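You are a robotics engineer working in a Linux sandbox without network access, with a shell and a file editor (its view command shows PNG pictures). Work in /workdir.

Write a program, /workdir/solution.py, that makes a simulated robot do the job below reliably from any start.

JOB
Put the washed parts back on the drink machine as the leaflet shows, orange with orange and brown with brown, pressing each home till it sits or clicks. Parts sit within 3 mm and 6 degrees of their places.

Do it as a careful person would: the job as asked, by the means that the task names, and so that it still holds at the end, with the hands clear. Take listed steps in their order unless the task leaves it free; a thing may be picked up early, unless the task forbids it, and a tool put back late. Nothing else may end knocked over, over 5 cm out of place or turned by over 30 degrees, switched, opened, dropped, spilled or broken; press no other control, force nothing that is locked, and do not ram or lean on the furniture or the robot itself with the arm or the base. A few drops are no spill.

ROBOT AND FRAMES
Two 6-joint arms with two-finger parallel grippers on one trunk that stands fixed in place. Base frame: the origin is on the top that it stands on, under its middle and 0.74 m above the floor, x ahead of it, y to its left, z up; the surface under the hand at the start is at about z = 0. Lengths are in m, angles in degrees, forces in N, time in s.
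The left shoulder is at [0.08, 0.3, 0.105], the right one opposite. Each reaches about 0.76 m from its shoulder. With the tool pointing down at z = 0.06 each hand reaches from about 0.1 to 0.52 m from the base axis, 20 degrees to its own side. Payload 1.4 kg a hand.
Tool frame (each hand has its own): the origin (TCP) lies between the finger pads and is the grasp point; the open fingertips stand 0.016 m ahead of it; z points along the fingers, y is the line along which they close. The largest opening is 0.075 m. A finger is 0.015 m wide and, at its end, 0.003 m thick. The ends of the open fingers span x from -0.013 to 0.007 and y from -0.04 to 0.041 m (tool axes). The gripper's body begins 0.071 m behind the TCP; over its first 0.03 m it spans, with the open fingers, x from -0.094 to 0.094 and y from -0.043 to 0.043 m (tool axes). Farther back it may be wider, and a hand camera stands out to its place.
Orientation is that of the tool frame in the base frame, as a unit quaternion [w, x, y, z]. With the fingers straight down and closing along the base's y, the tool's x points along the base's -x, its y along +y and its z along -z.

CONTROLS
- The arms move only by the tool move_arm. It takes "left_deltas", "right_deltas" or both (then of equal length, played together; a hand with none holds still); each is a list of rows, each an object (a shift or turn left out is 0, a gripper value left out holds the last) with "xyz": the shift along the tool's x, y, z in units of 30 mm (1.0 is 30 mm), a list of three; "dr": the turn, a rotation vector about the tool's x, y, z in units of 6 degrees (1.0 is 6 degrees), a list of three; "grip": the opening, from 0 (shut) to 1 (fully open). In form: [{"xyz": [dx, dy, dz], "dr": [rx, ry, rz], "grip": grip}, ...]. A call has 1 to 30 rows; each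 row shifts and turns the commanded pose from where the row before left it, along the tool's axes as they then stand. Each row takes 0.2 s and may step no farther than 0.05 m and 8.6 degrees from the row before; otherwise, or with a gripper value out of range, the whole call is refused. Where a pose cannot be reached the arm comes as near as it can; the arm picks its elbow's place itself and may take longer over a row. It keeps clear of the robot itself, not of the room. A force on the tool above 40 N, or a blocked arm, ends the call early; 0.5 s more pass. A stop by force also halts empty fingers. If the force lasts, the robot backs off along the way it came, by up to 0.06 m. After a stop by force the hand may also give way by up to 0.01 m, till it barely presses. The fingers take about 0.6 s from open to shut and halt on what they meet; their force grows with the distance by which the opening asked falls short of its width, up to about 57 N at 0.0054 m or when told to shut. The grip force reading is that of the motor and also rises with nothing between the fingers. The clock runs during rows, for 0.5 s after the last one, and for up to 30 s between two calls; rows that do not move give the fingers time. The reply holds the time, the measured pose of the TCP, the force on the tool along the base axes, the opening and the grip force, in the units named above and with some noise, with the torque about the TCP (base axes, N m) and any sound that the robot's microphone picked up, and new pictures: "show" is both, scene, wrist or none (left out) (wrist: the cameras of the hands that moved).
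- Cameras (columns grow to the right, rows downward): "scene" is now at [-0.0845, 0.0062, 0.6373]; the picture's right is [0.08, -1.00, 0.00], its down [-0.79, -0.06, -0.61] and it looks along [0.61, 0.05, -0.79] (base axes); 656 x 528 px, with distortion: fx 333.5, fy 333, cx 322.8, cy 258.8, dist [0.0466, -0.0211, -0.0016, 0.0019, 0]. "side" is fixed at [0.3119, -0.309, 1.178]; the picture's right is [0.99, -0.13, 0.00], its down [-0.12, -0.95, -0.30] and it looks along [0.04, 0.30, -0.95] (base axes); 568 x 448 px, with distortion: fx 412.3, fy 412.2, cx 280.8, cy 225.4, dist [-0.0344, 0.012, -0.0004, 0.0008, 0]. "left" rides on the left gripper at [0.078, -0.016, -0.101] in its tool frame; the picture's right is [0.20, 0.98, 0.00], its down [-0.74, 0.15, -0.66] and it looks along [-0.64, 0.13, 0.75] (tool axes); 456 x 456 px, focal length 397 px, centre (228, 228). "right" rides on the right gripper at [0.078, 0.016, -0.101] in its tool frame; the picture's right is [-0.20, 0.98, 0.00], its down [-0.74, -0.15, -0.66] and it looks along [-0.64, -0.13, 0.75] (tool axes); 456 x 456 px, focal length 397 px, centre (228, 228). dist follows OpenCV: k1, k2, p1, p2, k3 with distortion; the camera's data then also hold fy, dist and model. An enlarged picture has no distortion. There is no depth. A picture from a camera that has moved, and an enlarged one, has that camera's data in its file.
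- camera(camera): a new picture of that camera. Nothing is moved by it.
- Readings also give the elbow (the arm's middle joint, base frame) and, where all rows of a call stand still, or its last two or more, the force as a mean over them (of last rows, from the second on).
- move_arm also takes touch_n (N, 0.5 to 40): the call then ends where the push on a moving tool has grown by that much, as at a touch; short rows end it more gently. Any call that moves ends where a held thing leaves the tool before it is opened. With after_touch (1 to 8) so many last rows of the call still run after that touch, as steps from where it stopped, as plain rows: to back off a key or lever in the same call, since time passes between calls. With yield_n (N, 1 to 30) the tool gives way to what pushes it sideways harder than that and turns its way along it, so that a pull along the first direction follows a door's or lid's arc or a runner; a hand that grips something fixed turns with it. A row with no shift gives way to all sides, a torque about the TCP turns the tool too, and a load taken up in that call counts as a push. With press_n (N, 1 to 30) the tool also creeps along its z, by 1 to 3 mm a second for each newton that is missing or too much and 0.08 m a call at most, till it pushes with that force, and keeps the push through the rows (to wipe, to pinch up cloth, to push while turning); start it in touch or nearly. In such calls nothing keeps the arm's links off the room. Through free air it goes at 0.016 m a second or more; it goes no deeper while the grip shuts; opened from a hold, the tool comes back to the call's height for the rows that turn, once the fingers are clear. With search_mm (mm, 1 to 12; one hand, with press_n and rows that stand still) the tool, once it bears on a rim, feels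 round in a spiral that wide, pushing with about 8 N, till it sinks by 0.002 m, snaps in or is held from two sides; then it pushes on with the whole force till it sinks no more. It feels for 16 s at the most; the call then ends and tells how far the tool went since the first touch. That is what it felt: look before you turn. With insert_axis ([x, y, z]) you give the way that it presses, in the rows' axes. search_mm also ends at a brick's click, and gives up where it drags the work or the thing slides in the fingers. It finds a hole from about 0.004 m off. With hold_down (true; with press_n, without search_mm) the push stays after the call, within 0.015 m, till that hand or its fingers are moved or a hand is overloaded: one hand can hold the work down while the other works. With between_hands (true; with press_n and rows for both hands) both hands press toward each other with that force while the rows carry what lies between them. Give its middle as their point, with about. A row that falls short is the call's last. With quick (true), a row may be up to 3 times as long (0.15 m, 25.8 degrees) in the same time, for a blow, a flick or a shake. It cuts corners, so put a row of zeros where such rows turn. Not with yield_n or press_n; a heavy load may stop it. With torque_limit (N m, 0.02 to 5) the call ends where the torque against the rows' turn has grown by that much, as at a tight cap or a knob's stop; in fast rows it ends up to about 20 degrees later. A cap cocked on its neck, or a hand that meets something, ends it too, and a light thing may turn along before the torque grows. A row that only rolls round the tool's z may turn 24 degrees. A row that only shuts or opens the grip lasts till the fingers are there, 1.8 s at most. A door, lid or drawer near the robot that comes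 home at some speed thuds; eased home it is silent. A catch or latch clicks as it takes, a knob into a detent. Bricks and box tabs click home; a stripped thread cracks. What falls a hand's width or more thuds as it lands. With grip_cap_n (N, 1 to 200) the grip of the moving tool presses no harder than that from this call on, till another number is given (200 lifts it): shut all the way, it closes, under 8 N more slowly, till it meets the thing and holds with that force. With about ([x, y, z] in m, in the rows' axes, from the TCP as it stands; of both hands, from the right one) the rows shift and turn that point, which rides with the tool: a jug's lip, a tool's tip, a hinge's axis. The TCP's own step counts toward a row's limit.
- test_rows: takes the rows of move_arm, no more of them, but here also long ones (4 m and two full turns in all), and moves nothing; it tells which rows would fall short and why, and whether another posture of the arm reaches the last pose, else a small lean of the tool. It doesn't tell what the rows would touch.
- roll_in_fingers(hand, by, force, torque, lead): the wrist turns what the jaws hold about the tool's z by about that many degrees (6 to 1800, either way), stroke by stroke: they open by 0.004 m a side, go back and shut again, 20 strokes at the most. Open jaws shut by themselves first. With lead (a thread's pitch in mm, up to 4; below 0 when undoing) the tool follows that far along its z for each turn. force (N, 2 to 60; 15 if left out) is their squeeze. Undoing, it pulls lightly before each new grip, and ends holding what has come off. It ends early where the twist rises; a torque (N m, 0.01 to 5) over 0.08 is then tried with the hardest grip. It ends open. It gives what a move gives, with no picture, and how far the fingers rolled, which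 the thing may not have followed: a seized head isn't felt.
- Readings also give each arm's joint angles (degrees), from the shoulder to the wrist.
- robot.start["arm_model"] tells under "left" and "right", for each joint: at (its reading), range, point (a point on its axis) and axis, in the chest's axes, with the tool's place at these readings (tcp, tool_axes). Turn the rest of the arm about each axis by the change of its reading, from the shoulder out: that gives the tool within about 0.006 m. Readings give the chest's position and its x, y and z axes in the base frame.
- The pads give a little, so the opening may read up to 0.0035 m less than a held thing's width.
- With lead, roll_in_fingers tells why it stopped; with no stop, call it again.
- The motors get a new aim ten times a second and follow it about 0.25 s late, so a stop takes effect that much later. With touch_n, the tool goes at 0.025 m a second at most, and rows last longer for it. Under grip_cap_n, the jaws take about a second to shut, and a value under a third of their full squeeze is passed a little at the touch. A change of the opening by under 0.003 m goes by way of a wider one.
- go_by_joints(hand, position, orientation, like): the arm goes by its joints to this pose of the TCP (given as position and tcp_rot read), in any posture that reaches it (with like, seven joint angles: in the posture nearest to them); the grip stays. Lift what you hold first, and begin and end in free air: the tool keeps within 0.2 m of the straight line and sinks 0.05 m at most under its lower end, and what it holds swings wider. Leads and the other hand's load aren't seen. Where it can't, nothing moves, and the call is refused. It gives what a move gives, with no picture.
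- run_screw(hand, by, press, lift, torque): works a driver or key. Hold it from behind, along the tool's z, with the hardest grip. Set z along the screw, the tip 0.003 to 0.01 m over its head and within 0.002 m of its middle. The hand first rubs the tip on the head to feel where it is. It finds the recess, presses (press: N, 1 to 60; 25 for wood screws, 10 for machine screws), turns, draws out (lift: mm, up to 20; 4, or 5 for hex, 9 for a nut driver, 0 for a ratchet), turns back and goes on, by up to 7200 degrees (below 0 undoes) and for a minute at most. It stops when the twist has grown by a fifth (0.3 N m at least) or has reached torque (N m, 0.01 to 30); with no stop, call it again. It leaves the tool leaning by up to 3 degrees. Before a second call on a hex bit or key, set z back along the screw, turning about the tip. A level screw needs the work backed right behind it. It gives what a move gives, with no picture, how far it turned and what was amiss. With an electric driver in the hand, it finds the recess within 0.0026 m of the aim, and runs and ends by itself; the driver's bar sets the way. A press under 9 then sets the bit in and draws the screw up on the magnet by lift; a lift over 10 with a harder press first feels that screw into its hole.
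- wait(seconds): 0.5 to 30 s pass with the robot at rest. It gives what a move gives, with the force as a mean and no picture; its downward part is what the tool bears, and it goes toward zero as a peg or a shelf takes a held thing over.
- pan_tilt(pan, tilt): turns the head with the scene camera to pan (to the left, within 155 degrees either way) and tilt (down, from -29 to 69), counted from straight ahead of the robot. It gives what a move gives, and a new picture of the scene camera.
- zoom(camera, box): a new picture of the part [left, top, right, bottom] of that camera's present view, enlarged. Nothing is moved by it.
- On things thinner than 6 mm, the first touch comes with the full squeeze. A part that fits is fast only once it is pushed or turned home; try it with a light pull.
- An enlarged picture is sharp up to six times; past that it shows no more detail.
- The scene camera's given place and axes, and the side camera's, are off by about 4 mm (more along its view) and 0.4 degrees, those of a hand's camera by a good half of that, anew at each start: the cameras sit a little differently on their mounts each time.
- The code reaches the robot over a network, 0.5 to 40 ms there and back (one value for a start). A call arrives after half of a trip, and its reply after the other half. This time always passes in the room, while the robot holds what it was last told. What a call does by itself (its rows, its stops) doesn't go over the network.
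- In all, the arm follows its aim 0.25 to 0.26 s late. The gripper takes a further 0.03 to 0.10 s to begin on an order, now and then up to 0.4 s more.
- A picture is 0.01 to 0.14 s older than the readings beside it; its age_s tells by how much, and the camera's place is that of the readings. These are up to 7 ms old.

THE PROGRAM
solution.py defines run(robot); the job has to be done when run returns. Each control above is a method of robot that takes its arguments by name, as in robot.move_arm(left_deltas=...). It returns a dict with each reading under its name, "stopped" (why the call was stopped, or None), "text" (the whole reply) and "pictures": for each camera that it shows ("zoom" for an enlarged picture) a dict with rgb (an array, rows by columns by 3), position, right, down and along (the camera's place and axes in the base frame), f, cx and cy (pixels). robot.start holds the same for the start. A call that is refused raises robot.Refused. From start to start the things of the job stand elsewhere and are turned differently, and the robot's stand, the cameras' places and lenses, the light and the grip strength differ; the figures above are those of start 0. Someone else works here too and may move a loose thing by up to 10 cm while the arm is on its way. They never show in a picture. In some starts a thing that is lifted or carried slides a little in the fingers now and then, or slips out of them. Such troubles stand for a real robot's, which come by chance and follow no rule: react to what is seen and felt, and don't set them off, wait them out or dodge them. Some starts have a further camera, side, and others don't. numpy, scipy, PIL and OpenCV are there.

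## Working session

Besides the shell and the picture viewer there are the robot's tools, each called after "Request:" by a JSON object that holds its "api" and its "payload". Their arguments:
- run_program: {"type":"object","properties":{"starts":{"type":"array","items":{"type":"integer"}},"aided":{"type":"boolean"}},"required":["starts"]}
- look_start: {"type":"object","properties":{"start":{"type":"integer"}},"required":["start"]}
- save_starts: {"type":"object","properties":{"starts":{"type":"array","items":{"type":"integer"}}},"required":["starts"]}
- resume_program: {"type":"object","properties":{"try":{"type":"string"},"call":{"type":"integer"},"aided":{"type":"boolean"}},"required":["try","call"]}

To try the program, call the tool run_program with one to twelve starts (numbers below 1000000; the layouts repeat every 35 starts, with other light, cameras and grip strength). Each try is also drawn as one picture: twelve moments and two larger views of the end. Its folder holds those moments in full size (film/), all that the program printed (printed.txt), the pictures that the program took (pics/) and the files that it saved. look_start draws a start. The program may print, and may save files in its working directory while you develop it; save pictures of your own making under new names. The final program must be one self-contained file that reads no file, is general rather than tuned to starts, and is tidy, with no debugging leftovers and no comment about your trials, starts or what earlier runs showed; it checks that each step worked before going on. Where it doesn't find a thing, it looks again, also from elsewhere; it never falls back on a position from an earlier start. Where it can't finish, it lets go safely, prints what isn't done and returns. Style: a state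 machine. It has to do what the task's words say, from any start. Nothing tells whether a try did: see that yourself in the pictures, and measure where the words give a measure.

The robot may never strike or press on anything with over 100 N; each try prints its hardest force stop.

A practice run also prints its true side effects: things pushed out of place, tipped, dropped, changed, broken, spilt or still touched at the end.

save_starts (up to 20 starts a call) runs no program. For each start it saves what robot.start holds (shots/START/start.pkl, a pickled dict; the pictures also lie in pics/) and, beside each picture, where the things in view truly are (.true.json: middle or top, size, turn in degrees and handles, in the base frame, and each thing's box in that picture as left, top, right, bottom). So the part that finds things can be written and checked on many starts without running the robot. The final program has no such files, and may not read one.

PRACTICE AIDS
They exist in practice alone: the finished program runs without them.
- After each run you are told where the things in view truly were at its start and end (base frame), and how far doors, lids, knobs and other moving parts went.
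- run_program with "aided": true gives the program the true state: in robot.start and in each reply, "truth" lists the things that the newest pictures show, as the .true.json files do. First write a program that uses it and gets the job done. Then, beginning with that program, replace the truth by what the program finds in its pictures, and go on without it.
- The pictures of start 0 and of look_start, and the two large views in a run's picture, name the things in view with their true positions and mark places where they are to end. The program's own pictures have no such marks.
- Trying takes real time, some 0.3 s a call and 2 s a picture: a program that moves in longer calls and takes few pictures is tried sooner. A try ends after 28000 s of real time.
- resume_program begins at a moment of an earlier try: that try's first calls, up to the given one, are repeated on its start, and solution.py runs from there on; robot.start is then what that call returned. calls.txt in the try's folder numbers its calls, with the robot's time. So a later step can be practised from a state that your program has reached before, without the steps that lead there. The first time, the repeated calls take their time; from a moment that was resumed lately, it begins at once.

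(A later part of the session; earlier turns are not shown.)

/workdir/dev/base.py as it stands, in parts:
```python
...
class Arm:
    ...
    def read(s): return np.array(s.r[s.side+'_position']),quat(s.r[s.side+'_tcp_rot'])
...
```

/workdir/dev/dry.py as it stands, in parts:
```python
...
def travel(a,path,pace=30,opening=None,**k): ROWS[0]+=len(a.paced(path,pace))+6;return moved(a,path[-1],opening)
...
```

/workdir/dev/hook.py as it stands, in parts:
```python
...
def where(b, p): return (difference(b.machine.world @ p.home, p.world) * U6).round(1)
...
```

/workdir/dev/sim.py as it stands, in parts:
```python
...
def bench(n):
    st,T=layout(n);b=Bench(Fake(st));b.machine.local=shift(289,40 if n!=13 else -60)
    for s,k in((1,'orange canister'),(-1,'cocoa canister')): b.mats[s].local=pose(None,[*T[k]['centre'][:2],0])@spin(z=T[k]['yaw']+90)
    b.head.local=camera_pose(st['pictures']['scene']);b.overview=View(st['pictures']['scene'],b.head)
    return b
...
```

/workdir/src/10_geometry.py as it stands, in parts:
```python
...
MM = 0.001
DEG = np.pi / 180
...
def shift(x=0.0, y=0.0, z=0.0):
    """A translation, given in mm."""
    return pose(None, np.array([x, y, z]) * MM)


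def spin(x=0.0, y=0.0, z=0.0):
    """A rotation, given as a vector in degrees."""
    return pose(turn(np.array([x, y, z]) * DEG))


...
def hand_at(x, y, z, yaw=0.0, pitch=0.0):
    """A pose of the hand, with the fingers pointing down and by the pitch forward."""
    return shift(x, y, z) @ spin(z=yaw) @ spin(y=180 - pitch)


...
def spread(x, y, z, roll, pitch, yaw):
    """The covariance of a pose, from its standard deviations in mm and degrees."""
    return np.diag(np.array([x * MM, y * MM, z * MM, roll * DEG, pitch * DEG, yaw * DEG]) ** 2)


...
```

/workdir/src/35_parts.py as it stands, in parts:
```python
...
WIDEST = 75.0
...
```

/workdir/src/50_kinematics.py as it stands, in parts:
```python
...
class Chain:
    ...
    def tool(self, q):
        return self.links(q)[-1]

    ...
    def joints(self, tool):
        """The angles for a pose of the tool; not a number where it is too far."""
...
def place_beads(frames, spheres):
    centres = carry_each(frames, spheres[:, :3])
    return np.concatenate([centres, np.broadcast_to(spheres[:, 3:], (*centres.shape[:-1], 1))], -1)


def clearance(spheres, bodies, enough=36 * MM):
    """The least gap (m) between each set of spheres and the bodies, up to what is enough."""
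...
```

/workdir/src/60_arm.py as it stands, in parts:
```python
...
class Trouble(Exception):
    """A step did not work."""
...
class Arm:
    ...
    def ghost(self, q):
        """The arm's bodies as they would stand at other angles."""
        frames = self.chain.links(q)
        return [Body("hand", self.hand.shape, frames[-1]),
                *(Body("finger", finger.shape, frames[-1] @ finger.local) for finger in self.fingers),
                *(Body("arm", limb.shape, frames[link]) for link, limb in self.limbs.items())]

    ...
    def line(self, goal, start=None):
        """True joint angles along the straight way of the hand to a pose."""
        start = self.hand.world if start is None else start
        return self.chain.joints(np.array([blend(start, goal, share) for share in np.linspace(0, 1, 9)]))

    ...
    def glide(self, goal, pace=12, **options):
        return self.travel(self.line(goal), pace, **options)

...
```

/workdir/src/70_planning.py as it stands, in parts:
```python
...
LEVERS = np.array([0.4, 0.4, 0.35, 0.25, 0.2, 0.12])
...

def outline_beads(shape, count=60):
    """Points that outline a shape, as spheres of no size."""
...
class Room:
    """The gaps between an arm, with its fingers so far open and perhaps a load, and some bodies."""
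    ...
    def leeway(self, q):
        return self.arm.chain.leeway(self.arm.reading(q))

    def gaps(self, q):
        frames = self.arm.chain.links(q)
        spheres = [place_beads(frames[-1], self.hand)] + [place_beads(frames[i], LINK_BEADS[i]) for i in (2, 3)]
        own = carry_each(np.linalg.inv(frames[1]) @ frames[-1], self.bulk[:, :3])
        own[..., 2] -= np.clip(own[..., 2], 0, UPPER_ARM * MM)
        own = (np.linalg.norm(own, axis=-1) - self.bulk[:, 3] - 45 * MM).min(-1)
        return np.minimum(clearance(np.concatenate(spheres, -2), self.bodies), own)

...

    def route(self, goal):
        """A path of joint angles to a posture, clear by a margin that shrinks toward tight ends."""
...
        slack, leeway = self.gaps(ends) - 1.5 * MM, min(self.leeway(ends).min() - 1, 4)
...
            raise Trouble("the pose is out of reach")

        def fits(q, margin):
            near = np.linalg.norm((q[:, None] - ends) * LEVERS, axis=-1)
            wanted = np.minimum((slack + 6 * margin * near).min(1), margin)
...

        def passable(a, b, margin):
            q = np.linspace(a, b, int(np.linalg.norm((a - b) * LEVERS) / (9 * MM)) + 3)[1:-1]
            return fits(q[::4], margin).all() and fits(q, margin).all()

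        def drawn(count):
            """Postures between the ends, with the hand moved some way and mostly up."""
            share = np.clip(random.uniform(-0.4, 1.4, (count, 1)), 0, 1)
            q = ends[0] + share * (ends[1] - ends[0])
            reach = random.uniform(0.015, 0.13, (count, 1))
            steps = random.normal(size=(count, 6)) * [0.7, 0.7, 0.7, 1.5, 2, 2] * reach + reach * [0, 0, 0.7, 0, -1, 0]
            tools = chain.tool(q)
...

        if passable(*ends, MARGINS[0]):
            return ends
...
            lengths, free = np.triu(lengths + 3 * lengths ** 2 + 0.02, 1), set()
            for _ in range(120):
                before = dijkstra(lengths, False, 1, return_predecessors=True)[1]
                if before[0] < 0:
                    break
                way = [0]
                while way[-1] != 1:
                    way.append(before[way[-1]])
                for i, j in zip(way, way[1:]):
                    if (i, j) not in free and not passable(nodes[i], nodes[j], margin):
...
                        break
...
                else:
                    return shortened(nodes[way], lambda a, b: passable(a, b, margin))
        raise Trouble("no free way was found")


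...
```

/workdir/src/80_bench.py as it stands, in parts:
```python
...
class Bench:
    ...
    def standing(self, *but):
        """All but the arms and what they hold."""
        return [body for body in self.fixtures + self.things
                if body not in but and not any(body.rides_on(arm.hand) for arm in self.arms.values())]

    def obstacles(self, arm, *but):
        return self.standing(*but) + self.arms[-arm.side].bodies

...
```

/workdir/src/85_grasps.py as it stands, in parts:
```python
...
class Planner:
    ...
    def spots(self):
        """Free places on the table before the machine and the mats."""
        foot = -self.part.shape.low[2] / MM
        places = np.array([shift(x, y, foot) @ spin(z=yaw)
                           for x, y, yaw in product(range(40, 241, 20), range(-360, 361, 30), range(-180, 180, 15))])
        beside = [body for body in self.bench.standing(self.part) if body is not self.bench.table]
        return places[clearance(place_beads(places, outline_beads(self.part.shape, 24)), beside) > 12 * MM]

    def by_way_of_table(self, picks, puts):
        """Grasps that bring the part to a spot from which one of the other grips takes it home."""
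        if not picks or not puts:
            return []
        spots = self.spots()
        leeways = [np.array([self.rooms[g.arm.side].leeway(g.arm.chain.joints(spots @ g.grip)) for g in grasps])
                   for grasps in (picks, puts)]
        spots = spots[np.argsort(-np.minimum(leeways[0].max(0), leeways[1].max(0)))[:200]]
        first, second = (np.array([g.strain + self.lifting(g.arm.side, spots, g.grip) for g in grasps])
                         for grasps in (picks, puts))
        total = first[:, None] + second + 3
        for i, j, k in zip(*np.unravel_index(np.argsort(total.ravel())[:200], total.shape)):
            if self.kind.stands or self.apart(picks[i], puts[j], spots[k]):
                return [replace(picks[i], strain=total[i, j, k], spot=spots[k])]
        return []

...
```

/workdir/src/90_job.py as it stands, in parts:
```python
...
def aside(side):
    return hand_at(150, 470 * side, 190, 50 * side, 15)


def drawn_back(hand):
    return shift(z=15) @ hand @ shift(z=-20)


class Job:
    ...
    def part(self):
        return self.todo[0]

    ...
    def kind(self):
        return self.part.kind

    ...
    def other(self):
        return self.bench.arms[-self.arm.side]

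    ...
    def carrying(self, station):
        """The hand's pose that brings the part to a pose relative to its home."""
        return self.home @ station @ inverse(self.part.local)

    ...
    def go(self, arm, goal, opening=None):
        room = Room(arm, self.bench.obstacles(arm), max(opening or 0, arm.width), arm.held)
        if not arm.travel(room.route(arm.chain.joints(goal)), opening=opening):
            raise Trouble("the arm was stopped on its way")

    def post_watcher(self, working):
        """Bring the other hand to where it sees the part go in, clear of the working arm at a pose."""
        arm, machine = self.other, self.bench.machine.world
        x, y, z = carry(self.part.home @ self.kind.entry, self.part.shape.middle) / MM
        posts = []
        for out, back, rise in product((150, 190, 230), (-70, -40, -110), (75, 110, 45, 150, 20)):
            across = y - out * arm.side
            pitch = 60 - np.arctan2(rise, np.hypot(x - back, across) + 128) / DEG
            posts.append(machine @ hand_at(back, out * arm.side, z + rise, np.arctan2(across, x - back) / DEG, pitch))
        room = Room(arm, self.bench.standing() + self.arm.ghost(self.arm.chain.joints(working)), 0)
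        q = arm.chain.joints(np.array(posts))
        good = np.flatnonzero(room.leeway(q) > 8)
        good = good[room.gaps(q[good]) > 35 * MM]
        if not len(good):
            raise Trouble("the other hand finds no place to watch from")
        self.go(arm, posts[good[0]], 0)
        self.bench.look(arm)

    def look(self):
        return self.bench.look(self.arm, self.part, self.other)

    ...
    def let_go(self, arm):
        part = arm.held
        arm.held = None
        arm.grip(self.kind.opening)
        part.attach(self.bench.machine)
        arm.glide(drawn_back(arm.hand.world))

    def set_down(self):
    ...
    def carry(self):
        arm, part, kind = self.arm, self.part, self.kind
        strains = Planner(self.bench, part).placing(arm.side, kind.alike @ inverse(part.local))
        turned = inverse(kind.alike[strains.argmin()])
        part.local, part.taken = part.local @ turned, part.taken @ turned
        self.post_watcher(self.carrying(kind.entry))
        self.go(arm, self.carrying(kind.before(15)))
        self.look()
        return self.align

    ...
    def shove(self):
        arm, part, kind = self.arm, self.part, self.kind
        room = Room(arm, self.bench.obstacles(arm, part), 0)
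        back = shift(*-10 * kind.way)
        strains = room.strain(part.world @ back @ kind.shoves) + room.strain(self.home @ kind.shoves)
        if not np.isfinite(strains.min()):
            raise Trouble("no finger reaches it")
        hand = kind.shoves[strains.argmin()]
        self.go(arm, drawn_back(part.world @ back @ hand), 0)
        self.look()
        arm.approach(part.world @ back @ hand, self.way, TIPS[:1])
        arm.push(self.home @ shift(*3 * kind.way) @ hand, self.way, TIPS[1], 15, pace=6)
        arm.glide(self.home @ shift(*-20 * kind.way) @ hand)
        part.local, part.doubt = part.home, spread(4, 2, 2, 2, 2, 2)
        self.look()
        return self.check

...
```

```bash
cd /workdir && python3 - <<'E'
def sub(f,a,b):
    t=open(f).read();assert t.count(a)==1,(f,a,t.count(a));open(f,'w').write(t.replace(a,b))
f='src/90_job.py'
t=open(f).read();a=t.index("        arm, machine = self.other");b=t.index("        self.bench.look(arm)\n\n    def look")
t=t[:a]+'''        arm, (x, y, z) = self.other, carry(self.part.home @ self.kind.entry, self.part.shape.middle) / MM
        posts, costs = [], []
        for back, out, high, yaw, pitch in product(range(-130, 0, 30), range(110, 240, 30), range(160, 330, 25),
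                                                   (-14, 0, 14), (-7, 0, 7)):
            ahead, across = x - back, y - out * arm.side
            aim = np.arctan2([across, z - high], [ahead, np.hypot(ahead, across) + 128]) / DEG
            posts.append(hand_at(back, out * arm.side, high, aim[0] + yaw, aim[1] + 60 + pitch))
            costs.append(abs(high - z - 75) / 40 + abs(abs(aim[0]) - 65) / 12 + abs(out - 150) / 60
                         + abs(yaw) / 14 + abs(pitch) / 7)
        posts, costs = self.bench.machine.world @ np.array(posts), np.array(costs)
        room = Room(arm, self.bench.standing() + self.arm.ghost(self.arm.chain.joints(working)), 0)
        q = arm.chain.joints(posts)
        good = np.argsort(costs + np.maximum(12 - room.leeway(q), 0))[:250]
        costs = costs[good] + np.maximum(12 - room.leeway(q[good]), 0) + np.maximum(35 - room.gaps(q[good]) / MM, 0) / 3
        self.go(arm, posts[good[np.nanargmin(costs)]], 0)
'''+t[b:]
open(f,'w').write(t)
f='src/70_planning.py'
sub(f,'''            q = chain.joints(tools)
            return q[self.leeway(q) > leeway]
''','''            return tools
''')
sub(f,'''        random, nodes = np.random.default_rng(0), ends
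        for margin in MARGINS:
            fresh = drawn(300)
            nodes = np.vstack([nodes, fresh[fits(fresh, margin)][:90]])
''','''        random, nodes = np.random.default_rng(0), np.zeros((0, 6))
        exits = [shift(*np.multiply(way, far)) @ tool for tool in chain.tool(ends) for far in (20, 45, 80, 130, 190)
                 for way in ((0, 0, 1), (-0.5, 0, 0.9), (-1, 0, 0.2), (0, 0.7, 0.7), (0, -0.7, 0.7))]
        for margin in MARGINS:
            fresh = chain.joints(np.vstack([exits, drawn(200)]))
            fresh = fresh[self.leeway(fresh) > leeway]
            nodes = np.vstack([ends, np.unique(np.vstack([nodes[2:], fresh[fits(fresh, margin)][:90]]), axis=0)])
''')
f='src/85_grasps.py'
sub(f,'''        return places[clearance(place_beads(places, outline_beads(self.part.shape, 24)), beside) > 12 * MM]''',
'''        gaps = clearance(place_beads(places, outline_beads(self.part.shape, 24)), beside) / MM
        return places[gaps > 12], 20 / (gaps[gaps > 12] - 5)''')
sub(f,"spots = self.spots()","spots, tight = self.spots()")
sub(f,'''        spots = spots[np.argsort(-np.minimum(leeways[0].max(0), leeways[1].max(0)))[:200]]''','''        likely = np.argsort(tight + 12 / np.maximum(np.minimum(leeways[0].max(0), leeways[1].max(0)), 0.1))[:300]
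        spots, tight = spots[likely], tight[likely]''')
sub(f,"second + 3","second + tight + 2")
E
(python3 dev/dry.py 5 13 > /tmp/d1.txt 2>&1 & python3 dev/dry.py 14 10 > /tmp/d2.txt 2>&1; wait); cat /tmp/d1.txt /tmp/d2.txt
```

```text
    pan carry left [[5.0, 28.0, 82.0, 68.0, 70.0, -84.0], [81.0, 5.0, 120.0, 35.0, 87.0, -9.0]] [20.1  39.54] [{'canister': 14, 'auger': 24}, {'table': 11, 'machine': 17}] other [ 189. -160.  160.]
    grille set_down right [[5.0, 49.0, 48.0, 68.0, 89.0, -2.0], [87.0, 25.0, 93.0, 47.0, 89.0, -3.0]] [16.1  40.88] [{}, {'table': 15, 'trunk': 20, 'mat': 16}] other [150. 470. 190.]
    panel carry left [[67.0, 50.0, 45.0, 67.0, 138.0, 67.0], [20.0, -18.0, 103.0, 74.0, 44.0, -61.0]] [13.07 14.31] [{'mat': 20, 'hand': -13, 'finger': -17}, {'machine': 15, 'funnel': 9, 'trap': 9}] other [ 189. -100.  260.]
5 43s travel 313s ['FAIL pan carry: no free way was found', 'stage:grille', 'FAIL grille set_down: no free way was found', 'LEE-2', 'FAIL panel carry: no free way was found']
    pan carry left [[19.0, 42.0, 59.0, 72.0, 71.0, -70.0], [83.0, 26.0, 94.0, 40.0, 88.0, -7.0]] [16.35 47.54] [{'machine': 23, 'canister': 14, 'auger': 24}, {'table': 11, 'machine': 17, 'hand': 17}] other [ 219. -230.  160.]
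    grille set_down right [[-7.0, 36.0, 70.0, 60.0, 86.0, -15.0], [84.0, 30.0, 86.0, 49.0, 89.0, -5.0]] [28.3 38.5] [{}, {'table': 15}] other [150. 470. 190.]
    right canister carry left [[57.0, 18.0, 61.0, 68.0, 130.0, 44.0], [37.0, -16.0, 91.0, 59.0, 71.0, -18.0]] [20.03 29.1 ] [{'canister': 9}, {}] other [ 367. -353.  117.]
    left chute set_down left [[-7.0, -12.0, 123.0, 63.0, 89.0, -7.0], [86.0, 30.0, 81.0, 65.0, 87.0, -34.0]] [24.6  23.35] [{}, {'table': 15}] other [ 150. -470.  190.]
    left lid set_down left [[1.0, 7.0, 109.0, 44.0, 90.0, 1.0], [82.0, 20.0, 99.0, 45.0, 78.0, -36.0]] [43.86 42.77] [{}, {'table': 15}] other [ 150. -470.  190.]
    panel set_down right [[11.0, 7.0, 103.0, 50.0, 91.0, 3.0], [82.0, 21.0, 91.0, 71.0, 110.0, 98.0]] [37.62 16.89] [{'machine': 17, 'mat': 20}, {'table': 15, 'machine': 24}] other [150. 470. 190.]
13 69s travel 297s ['FAIL pan carry: no free way was found', 'stage:grille', 'FAIL grille set_down: no free way was found', 'FAIL right canister carry: no free way was found', 'left auger:carry:3s', 'stage:left chute', 'FAIL left chute set_down: no free way was found', 'stage:left lid', 'FAIL left lid set_down: no free way was found', 'stage:panel', 'FAIL panel set_down: no free way was found']
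    pan carry left [[6.0, 27.0, 83.0, 68.0, 70.0, -86.0], [81.0, 5.0, 120.0, 35.0, 87.0, -9.0]] [19.89 39.54] [{'canister': 14, 'auger': 24}, {'table': 11, 'machine': 17}] other [ 189. -160.  160.]
    grille set_down right [[7.0, 40.0, 63.0, 62.0, 92.0, 7.0], [87.0, 29.0, 86.0, 49.0, 89.0, -3.0]] [25.98 38.74] [{}, {'table': 15, 'trunk': 18, 'mat': 23}] other [150. 470. 190.]
14 51s travel 349s ['FAIL pan carry: no free way was found', 'stage:grille', 'FAIL grille set_down: no free way was found', 'stage:right chute', 'LEE-2', 'panel:pick:2s', 'panel:carry:5s']
    grille set_down right [[5.0, 27.0, 84.0, 54.0, 91.0, 5.0], [84.0, 30.0, 86.0, 49.0, 89.0, -5.0]] [33.65 38.53] [{}, {'table': 15}] other [150. 470. 190.]
10 42s travel 367s ['pan:carry:5s', 'stage:grille', 'FAIL grille set_down: no free way was found', 'left nozzle:carry:2s', 'stage:right chute', 'LEE-1', 'LEE-6', 'panel:carry:5s']
```

```bash
cd /workdir && python3 - <<'E'
def sub(f,a,b):
    t=open(f).read();assert t.count(a)==1,(f,a,t.count(a));open(f,'w').write(t.replace(a,b))
f='src/70_planning.py'
t=open(f).read();a=t.index('    def route(')
t=t[:a]+'''    def route(self, goal):
        """A path of joint angles to a posture, clear by a margin that shrinks toward tight ends."""
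        if not np.isfinite(goal).all():
            raise Trouble("the pose is out of reach")
        chain, ends = self.arm.chain, np.array([self.arm.q, goal])
        slack, leeway = self.gaps(ends) - 1.5 * MM, min(self.leeway(ends).min() - 1, 4)

        def fits(q):
            near = np.linalg.norm((q[:, None] - ends) * LEVERS, axis=-1)
            wanted = np.minimum((slack + growth * near).min(1), margin * MM)
            return (self.gaps(q) > wanted) & (self.leeway(q) > leeway)

        def passable(a, b):
            return fits(np.linspace(a, b, int(np.linalg.norm((a - b) * LEVERS) / (9 * MM)) + 3)[1:-1]).all()

        random, nodes = np.random.default_rng(0), np.zeros((0, 6))
        exits = [shift(*np.multiply(way, far)) @ tool for tool in chain.tool(ends) for far in (20, 45, 80, 130, 190)
                 for way in ((0, 0, 1), (-0.5, 0, 0.9), (-1, 0, 0.2), (0, 0.7, 0.7), (0, -0.7, 0.7))]
        for margin, growth in MARGINS:
            if passable(*ends):
                return ends
            fresh = chain.joints(np.vstack([exits, scattered(chain, ends, 700, random)]))
            fresh = fresh[self.leeway(fresh) > leeway]
            nodes = np.vstack([ends, np.unique(np.vstack([nodes[2:], fresh[fits(fresh)][:220]]), axis=0)])
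            path = shortest(nodes, passable)
            if path is not None:
                return path
        raise Trouble("no free way was found")


def scattered(chain, ends, count, random):
    """Poses of the hand between two postures, moved some way and mostly up."""
    share = np.clip(random.uniform(-0.3, 1.3, (count, 1)), 0, 1)
    reach = random.uniform(0.015, 0.15, (count, 1))
    steps = (random.normal(size=(count, 6)) * [0.7, 0.7, 0.7, 1.5, 2, 2] + [-0.3, 0, 0.7, 0, -1, 0]) * reach
    tools = chain.tool(ends[0] + share * (ends[1] - ends[0]))
    tools[:, :3, :3] = Rotation.from_rotvec(steps[:, 3:]).as_matrix() @ tools[:, :3, :3]
    tools[:, :3, 3] += steps[:, :3]
    return tools


def shortest(nodes, passable):
    """A way from the first posture to the second by short steps between the others, with corners cut; or None."""
    lengths = np.linalg.norm((nodes[:, None] - nodes) * LEVERS, axis=-1)
    near = lengths.argsort(1).argsort(1) <= np.where(np.arange(len(nodes)) < 2, 25, 10)[:, None]
    lengths, free = np.where(near | near.T, lengths + 5 * lengths ** 2, 0), set()
    for _ in range(200):
        before = dijkstra(lengths, True, 1, return_predecessors=True)[1]
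        if before[0] < 0:
            return None
        way = [0]
        while way[-1] != 1:
            way.append(before[way[-1]])
        for i, j in set(zip(way, way[1:])) - free:
            if passable(nodes[i], nodes[j]):
                free.add((i, j))
            else:
                lengths[i, j] = lengths[j, i] = 0
        if free >= set(zip(way, way[1:])):
            path, kept = nodes[way], [0]
            while kept[-1] < len(path) - 1:
                later = range(len(path) - 1, kept[-1] + 1, -1)
                kept.append(next((i for i in later if passable(path[kept[-1]], path[i])), kept[-1] + 1))
            return path[kept]
    return None
'''
t=t.replace("MARGINS = np.array([24, 20, 16, 13, 10]) * MM","MARGINS = ((24, 0.15), (18, 0.1), (13, 0.05), (9, 0.02), (7, 0.0))")
open(f,'w').write(t)
f='src/90_job.py'
sub(f,"room = Room(arm, self.bench.obstacles(arm), max(opening or 0, arm.width), arm.held)","room = Room(arm, self.bench.obstacles(arm), arm.width if opening is None else opening, arm.held)")
sub(f,'''    def post_watcher(''','''    def withdraw(self, arm):
        """Draw an empty hand back, till its fingers are free to open and shut."""
        steps = np.array(list(product((0, 15, 30, 50), (0, 20, 40, 65), (0, 20), (0, 8))))
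        goals = [shift(-back, 0, up) @ arm.hand.world @ shift(z=-out) @ spin(y=-pitch) for up, out, back, pitch in steps]
        lines = np.array([arm.line(goal) for goal in goals])
        now, shut, wide = (Room(arm, self.bench.obstacles(arm), opening) for opening in (arm.width, 0, WIDEST))
        able = np.flatnonzero(now.leeway(lines).min(1) > min(now.leeway(arm.q) - 0.5, 2))
        lines = lines[able]
        along = now.gaps(lines[:, [1, 2, 4, 6]]).min(1) / MM
        clear = np.minimum(shut.gaps(lines[:, -1]), wide.gaps(lines[:, -1]) + 5 * MM) / MM
        merit = 4 * np.minimum(along, 4) + np.minimum(clear, 15) - np.linalg.norm(steps[able], axis=1) / 15
        arm.travel(lines[merit.argmax()], 14)

    def post_watcher(''')
sub(f,'''        arm.glide(drawn_back(arm.hand.world))
''','''        self.withdraw(arm)
''')
sub(f,'''        part.local, part.doubt = part.home, spread(4, 2, 2, 2, 2, 2)
''','''        part.local, part.doubt = part.home, spread(4, 2, 2, 2, 2, 2)
        self.withdraw(arm)
''')
sub(f,'''        self.post_watcher(self.carrying(kind.entry))
        self.go(arm, self.carrying(kind.before(15)))
''','''        if arm.side != part.side:
            self.go(self.other, aside(self.other.side))
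            self.go(arm, self.carrying(kind.before(15)))
        self.post_watcher(self.carrying(kind.entry))
        self.go(arm, self.carrying(kind.before(15)))
''')
E
(python3 dev/dry.py 5 13 > /tmp/d1.txt 2>&1 & python3 dev/dry.py 14 10 > /tmp/d2.txt 2>&1; wait); cat /tmp/d1.txt /tmp/d2.txt
```

```text
5 56s travel 385s ['pan:carry:2s', 'stage:grille', 'grille:set_down:4s', 'grille:carry:3s']
    panel pick left [[-62.0, -19.0, 105.0, 80.0, 87.0, -12.0], [121.0, -4.0, 120.0, 78.0, 128.0, 111.0]] [8.11 7.25] [{}, {'trunk': 13, 'panel': 18}] other [124.  54.  57.]
13 80s travel 415s ['pan:carry:3s', 'stage:grille', 'grille:set_down:5s', 'stage:left chute', 'stage:left lid', 'stage:panel', 'panel:set_down:7s', 'FAIL panel pick: no free way was found']
14 65s travel 403s ['pan:carry:3s', 'stage:grille', 'grille:set_down:2s', 'grille:carry:3s', 'stage:right chute', 'panel:carry:4s']
10 62s travel 408s ['pan:carry:6s', 'stage:grille', 'grille:set_down:4s', 'left nozzle:carry:2s', 'stage:right chute', 'LEE-1']
```

```bash
cd /workdir && ls && wc -l src/*
```

```text
build.py
dev
lg
mont.py
old
pics
runs
shots
solution.py
src
start0
  130 src/10_geometry.py
  178 src/20_solids.py
  148 src/30_shapes.py
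   89 src/35_parts.py
  229 src/40_vision.py
  123 src/50_kinematics.py
  209 src/60_arm.py
  117 src/70_planning.py
  128 src/80_bench.py
   92 src/85_grasps.py
  255 src/90_job.py
 1698 total
```

```bash
cd /workdir && cat src/90_job.py
```

```text
# --------------------------------------------------------------------------
# The job, as a state machine: each state does one step and names the next
# --------------------------------------------------------------------------

def aside(side):
    return hand_at(150, 470 * side, 190, 50 * side, 15)


def drawn_back(hand):
    return shift(z=15) @ hand @ shift(z=-20)


class Job:
    def __init__(self, robot):
        self.robot, self.bench = robot, Bench(robot)
        self.todo = list(self.bench.parts)
        self.arm = self.grasp = None
        self.misses = 0

    def run(self, state=None):
        state = state or self.survey
        while state:
            state = state()

    @property
    def part(self):
        return self.todo[0]

    @property
    def kind(self):
        return self.part.kind

    @property
    def other(self):
        return self.bench.arms[-self.arm.side]

    @property
    def home(self):
        return self.bench.machine.world @ self.part.home

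    @property
    def way(self):
        return self.bench.machine.world[:3, :3] @ self.kind.way

    def carrying(self, station):
        """The hand's pose that brings the part to a pose relative to its home."""
        return self.home @ station @ inverse(self.part.local)

    def off(self, station):
        """How far (mm) the part's leading points are from those of a pose: short of it, and beside the way."""
        miss = (carry(self.home @ station, self.kind.leads) - carry(self.part.world, self.kind.leads)) / MM
        return (miss @ self.way).max(), np.linalg.norm(np.cross(miss, self.way), axis=1).max()

    def go(self, arm, goal, opening=None):
        room = Room(arm, self.bench.obstacles(arm), arm.width if opening is None else opening, arm.held)
        if not arm.travel(room.route(arm.chain.joints(goal)), opening=opening):
            raise Trouble("the arm was stopped on its way")

    def withdraw(self, arm):
        """Draw an empty hand back, till its fingers are free to open and shut."""
        steps = np.array(list(product((0, 15, 30, 50), (0, 20, 40, 65), (0, 20), (0, 8))))
        goals = [shift(-back, 0, up) @ arm.hand.world @ shift(z=-out) @ spin(y=-pitch) for up, out, back, pitch in steps]
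        lines = np.array([arm.line(goal) for goal in goals])
        now, shut, wide = (Room(arm, self.bench.obstacles(arm), opening) for opening in (arm.width, 0, WIDEST))
        able = np.flatnonzero(now.leeway(lines).min(1) > min(now.leeway(arm.q) - 0.5, 2))
        lines = lines[able]
        along = now.gaps(lines[:, [1, 2, 4, 6]]).min(1) / MM
        clear = np.minimum(shut.gaps(lines[:, -1]), wide.gaps(lines[:, -1]) + 5 * MM) / MM
        merit = 4 * np.minimum(along, 4) + np.minimum(clear, 15) - np.linalg.norm(steps[able], axis=1) / 15
        arm.travel(lines[merit.argmax()], 14)

    def post_watcher(self, working):
        """Bring the other hand to where it sees the part go in, clear of the working arm at a pose."""
        arm, (x, y, z) = self.other, carry(self.part.home @ self.kind.entry, self.part.shape.middle) / MM
        posts, costs = [], []
        for back, out, high, yaw, pitch in product(range(-130, 0, 30), range(110, 240, 30), range(160, 330, 25),
                                                   (-14, 0, 14), (-7, 0, 7)):
            ahead, across = x - back, y - out * arm.side
            aim = np.arctan2([across, z - high], [ahead, np.hypot(ahead, across) + 128]) / DEG
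            posts.append(hand_at(back, out * arm.side, high, aim[0] + yaw, aim[1] + 60 + pitch))
            costs.append(abs(high - z - 75) / 40 + abs(abs(aim[0]) - 65) / 12 + abs(out - 150) / 60
                         + abs(yaw) / 14 + abs(pitch) / 7)
        posts, costs = self.bench.machine.world @ np.array(posts), np.array(costs)
        room = Room(arm, self.bench.standing() + self.arm.ghost(self.arm.chain.joints(working)), 0)
        q = arm.chain.joints(posts)
        good = np.argsort(costs + np.maximum(12 - room.leeway(q), 0))[:250]
        costs = costs[good] + np.maximum(12 - room.leeway(q[good]), 0) + np.maximum(35 - room.gaps(q[good]) / MM, 0) / 3
        self.go(arm, posts[good[np.nanargmin(costs)]], 0)
        self.bench.look(arm)

    def look(self):
        return self.bench.look(self.arm, self.part, self.other)

    def survey(self):
        bench = self.bench
        for side, arm in bench.arms.items():
            up = shift(-40, 0, 60) @ arm.hand.world @ spin(y=-12)
            arm.travel(np.vstack([arm.line(up), arm.chain.joints(aside(side))]), 40)
        bench.survey()
        for side, arm in bench.arms.items():
            bench.find_fingers(arm)
            for place in (bench.machine.world @ hand_at(-40, 190 * side, 190, -10 * side, 20),
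                          bench.mats[side].world @ hand_at(-110, 0, 150, 0, 10)):
                self.go(arm, place)
                bench.look(arm)
        return self.plan

    def plan(self):
        if not self.todo:
            return self.finish
        self.grasp = Planner(self.bench, self.part).grasp()
        self.arm, self.misses = self.grasp.arm, 0
        return self.pick

    def pick(self):
        arm, other, part, grasp = self.arm, self.other, self.part, self.grasp
        grip = grasp.lean @ grasp.grip
        rise = shift(z=(part.shape.high[2] - carry(grip, TIPS)[:, 2].min()) / MM + 18)
        near = Room(arm, other.bodies, self.kind.opening).gaps(arm.chain.joints(rise @ part.world @ grip))
        if other.held is None and near < 35 * MM:
            self.go(other, aside(other.side))
        self.go(arm, rise @ part.world @ grip, self.kind.opening)
        self.bench.look(arm, part)
        if self.bench.sight(part) < 0.3:
            raise Trouble("it is not where it was")
        arm.glide(part.world @ grip)
        arm.grip(0)
        if abs(arm.width - self.kind.width) > 4:
            raise Trouble("the fingers did not close on it")
        if other.held is part:
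            self.let_go(other)
        part.put(part.world @ grasp.lean)
        part.attach(arm.hand)
        squared = (inverse(part.local) @ PAD)
        arm.held, part.taken = part, part.local
        part.doubt = part.doubt + seen_from(part.local, spread(0.1, 1.5, 0.1, 0.01, 0.01, 2))
        part.attach(self.bench.machine)
        self.bench.look(arm, part)
        part.attach(arm.hand)
        part.taken = part.local
        room = Room(arm, [], 0)
        lift = next((mm for mm in (35, 25) if room.leeway(arm.chain.joints(shift(z=mm) @ arm.hand.world)) > 2), 15)
        arm.glide(shift(z=lift) @ arm.hand.world)
        self.bench.look(arm, part)
        return self.carry if grasp.spot is None else self.set_down

    def let_go(self, arm):
        part = arm.held
        arm.held = None
        arm.grip(self.kind.opening)
        part.attach(self.bench.machine)
        self.withdraw(arm)

    def set_down(self):
        arm, part = self.arm, self.part
        goal = self.grasp.spot @ inverse(part.local)
        self.go(self.other, aside(self.other.side))
        self.go(arm, shift(z=15) @ goal)
        self.bench.look(arm, part)
        arm.push(self.grasp.spot @ inverse(part.local), DOWN, carry(part.local, part.shape.middle), 3)
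        arm.ease()
        self.bench.look(arm, part)
        part.doubt = spread(2, 2, 1, 0.5, 0.5, 2)
        if self.kind.stands:
            self.let_go(arm)
            part.put(shift(*part.world[:2, 3] / MM, self.grasp.spot[2, 3] / MM) @ spin(z=heading(part.world)))
            part.doubt = lying(2, 2)
        else:
            part.attach(self.bench.machine)
        return self.plan

    def carry(self):
        arm, part, kind = self.arm, self.part, self.kind
        strains = Planner(self.bench, part).placing(arm.side, kind.alike @ inverse(part.local))
        turned = inverse(kind.alike[strains.argmin()])
        part.local, part.taken = part.local @ turned, part.taken @ turned
        if arm.side != part.side:
            self.go(self.other, aside(self.other.side))
            self.go(arm, self.carrying(kind.before(15)))
        self.post_watcher(self.carrying(kind.entry))
        self.go(arm, self.carrying(kind.before(15)))
        self.look()
        return self.align

    def align(self):
        station = self.kind.before(4)
        for _ in range(4):
            self.arm.approach(self.carrying(station), self.way, carry(self.part.local, self.kind.leads))
            self.look()
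            if self.off(station)[1] < 0.9:
                break
        return self.enter

    def enter(self):
        kind, point = self.kind, carry(self.part.local, self.kind.leads).mean(0)
        travel = (kind.rest - kind.entry)[:3, 3] @ kind.way / MM
        bite = min(travel, 8)
        self.arm.push(self.carrying(kind.before(-bite)), self.way, point, 3, wiggle=1.5)
        self.look()
        if self.off(kind.entry)[0] < -2.5:
            return self.press
        self.misses += 1
        if self.misses > 3:
            raise Trouble("it does not go in")
        return self.align

    def press(self):
        kind, point = self.kind, carry(self.part.local, self.kind.leads).mean(0)
        for force in (kind.force, 1.5 * kind.force):
            self.arm.push(self.carrying(kind.rest), self.way, point, force)
            self.arm.ease()
            self.look()
            if self.off(kind.rest)[0] < (1.5 if kind.shoves is None else 8):
                return self.release
        raise Trouble("it does not go all the way in")

    def release(self):
        self.let_go(self.arm)
        if self.kind.shoves is None:
            self.part.local = self.part.home
        self.part.doubt = spread(2, 2, 2, 2, 2, 2)
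        self.look()
        return self.check if self.kind.shoves is None else self.shove

    def shove(self):
        arm, part, kind = self.arm, self.part, self.kind
        room = Room(arm, self.bench.obstacles(arm, part), 0)
        back = shift(*-10 * kind.way)
        strains = room.strain(part.world @ back @ kind.shoves) + room.strain(self.home @ kind.shoves)
        if not np.isfinite(strains.min()):
            raise Trouble("no finger reaches it")
        hand = kind.shoves[strains.argmin()]
        self.go(arm, drawn_back(part.world @ back @ hand), 0)
        self.look()
        arm.approach(part.world @ back @ hand, self.way, TIPS[:1])
        arm.push(self.home @ shift(*3 * kind.way) @ hand, self.way, TIPS[1], 15, pace=6)
        arm.glide(self.home @ shift(*-20 * kind.way) @ hand)
        part.local, part.doubt = part.home, spread(4, 2, 2, 2, 2, 2)
        self.withdraw(arm)
        self.look()
        return self.check

    def check(self):
        self.todo.pop(0)
        return self.plan

    def finish(self):
        for side, arm in self.bench.arms.items():
            self.go(arm, aside(side))


def run(robot):
    Job(robot).run()
```

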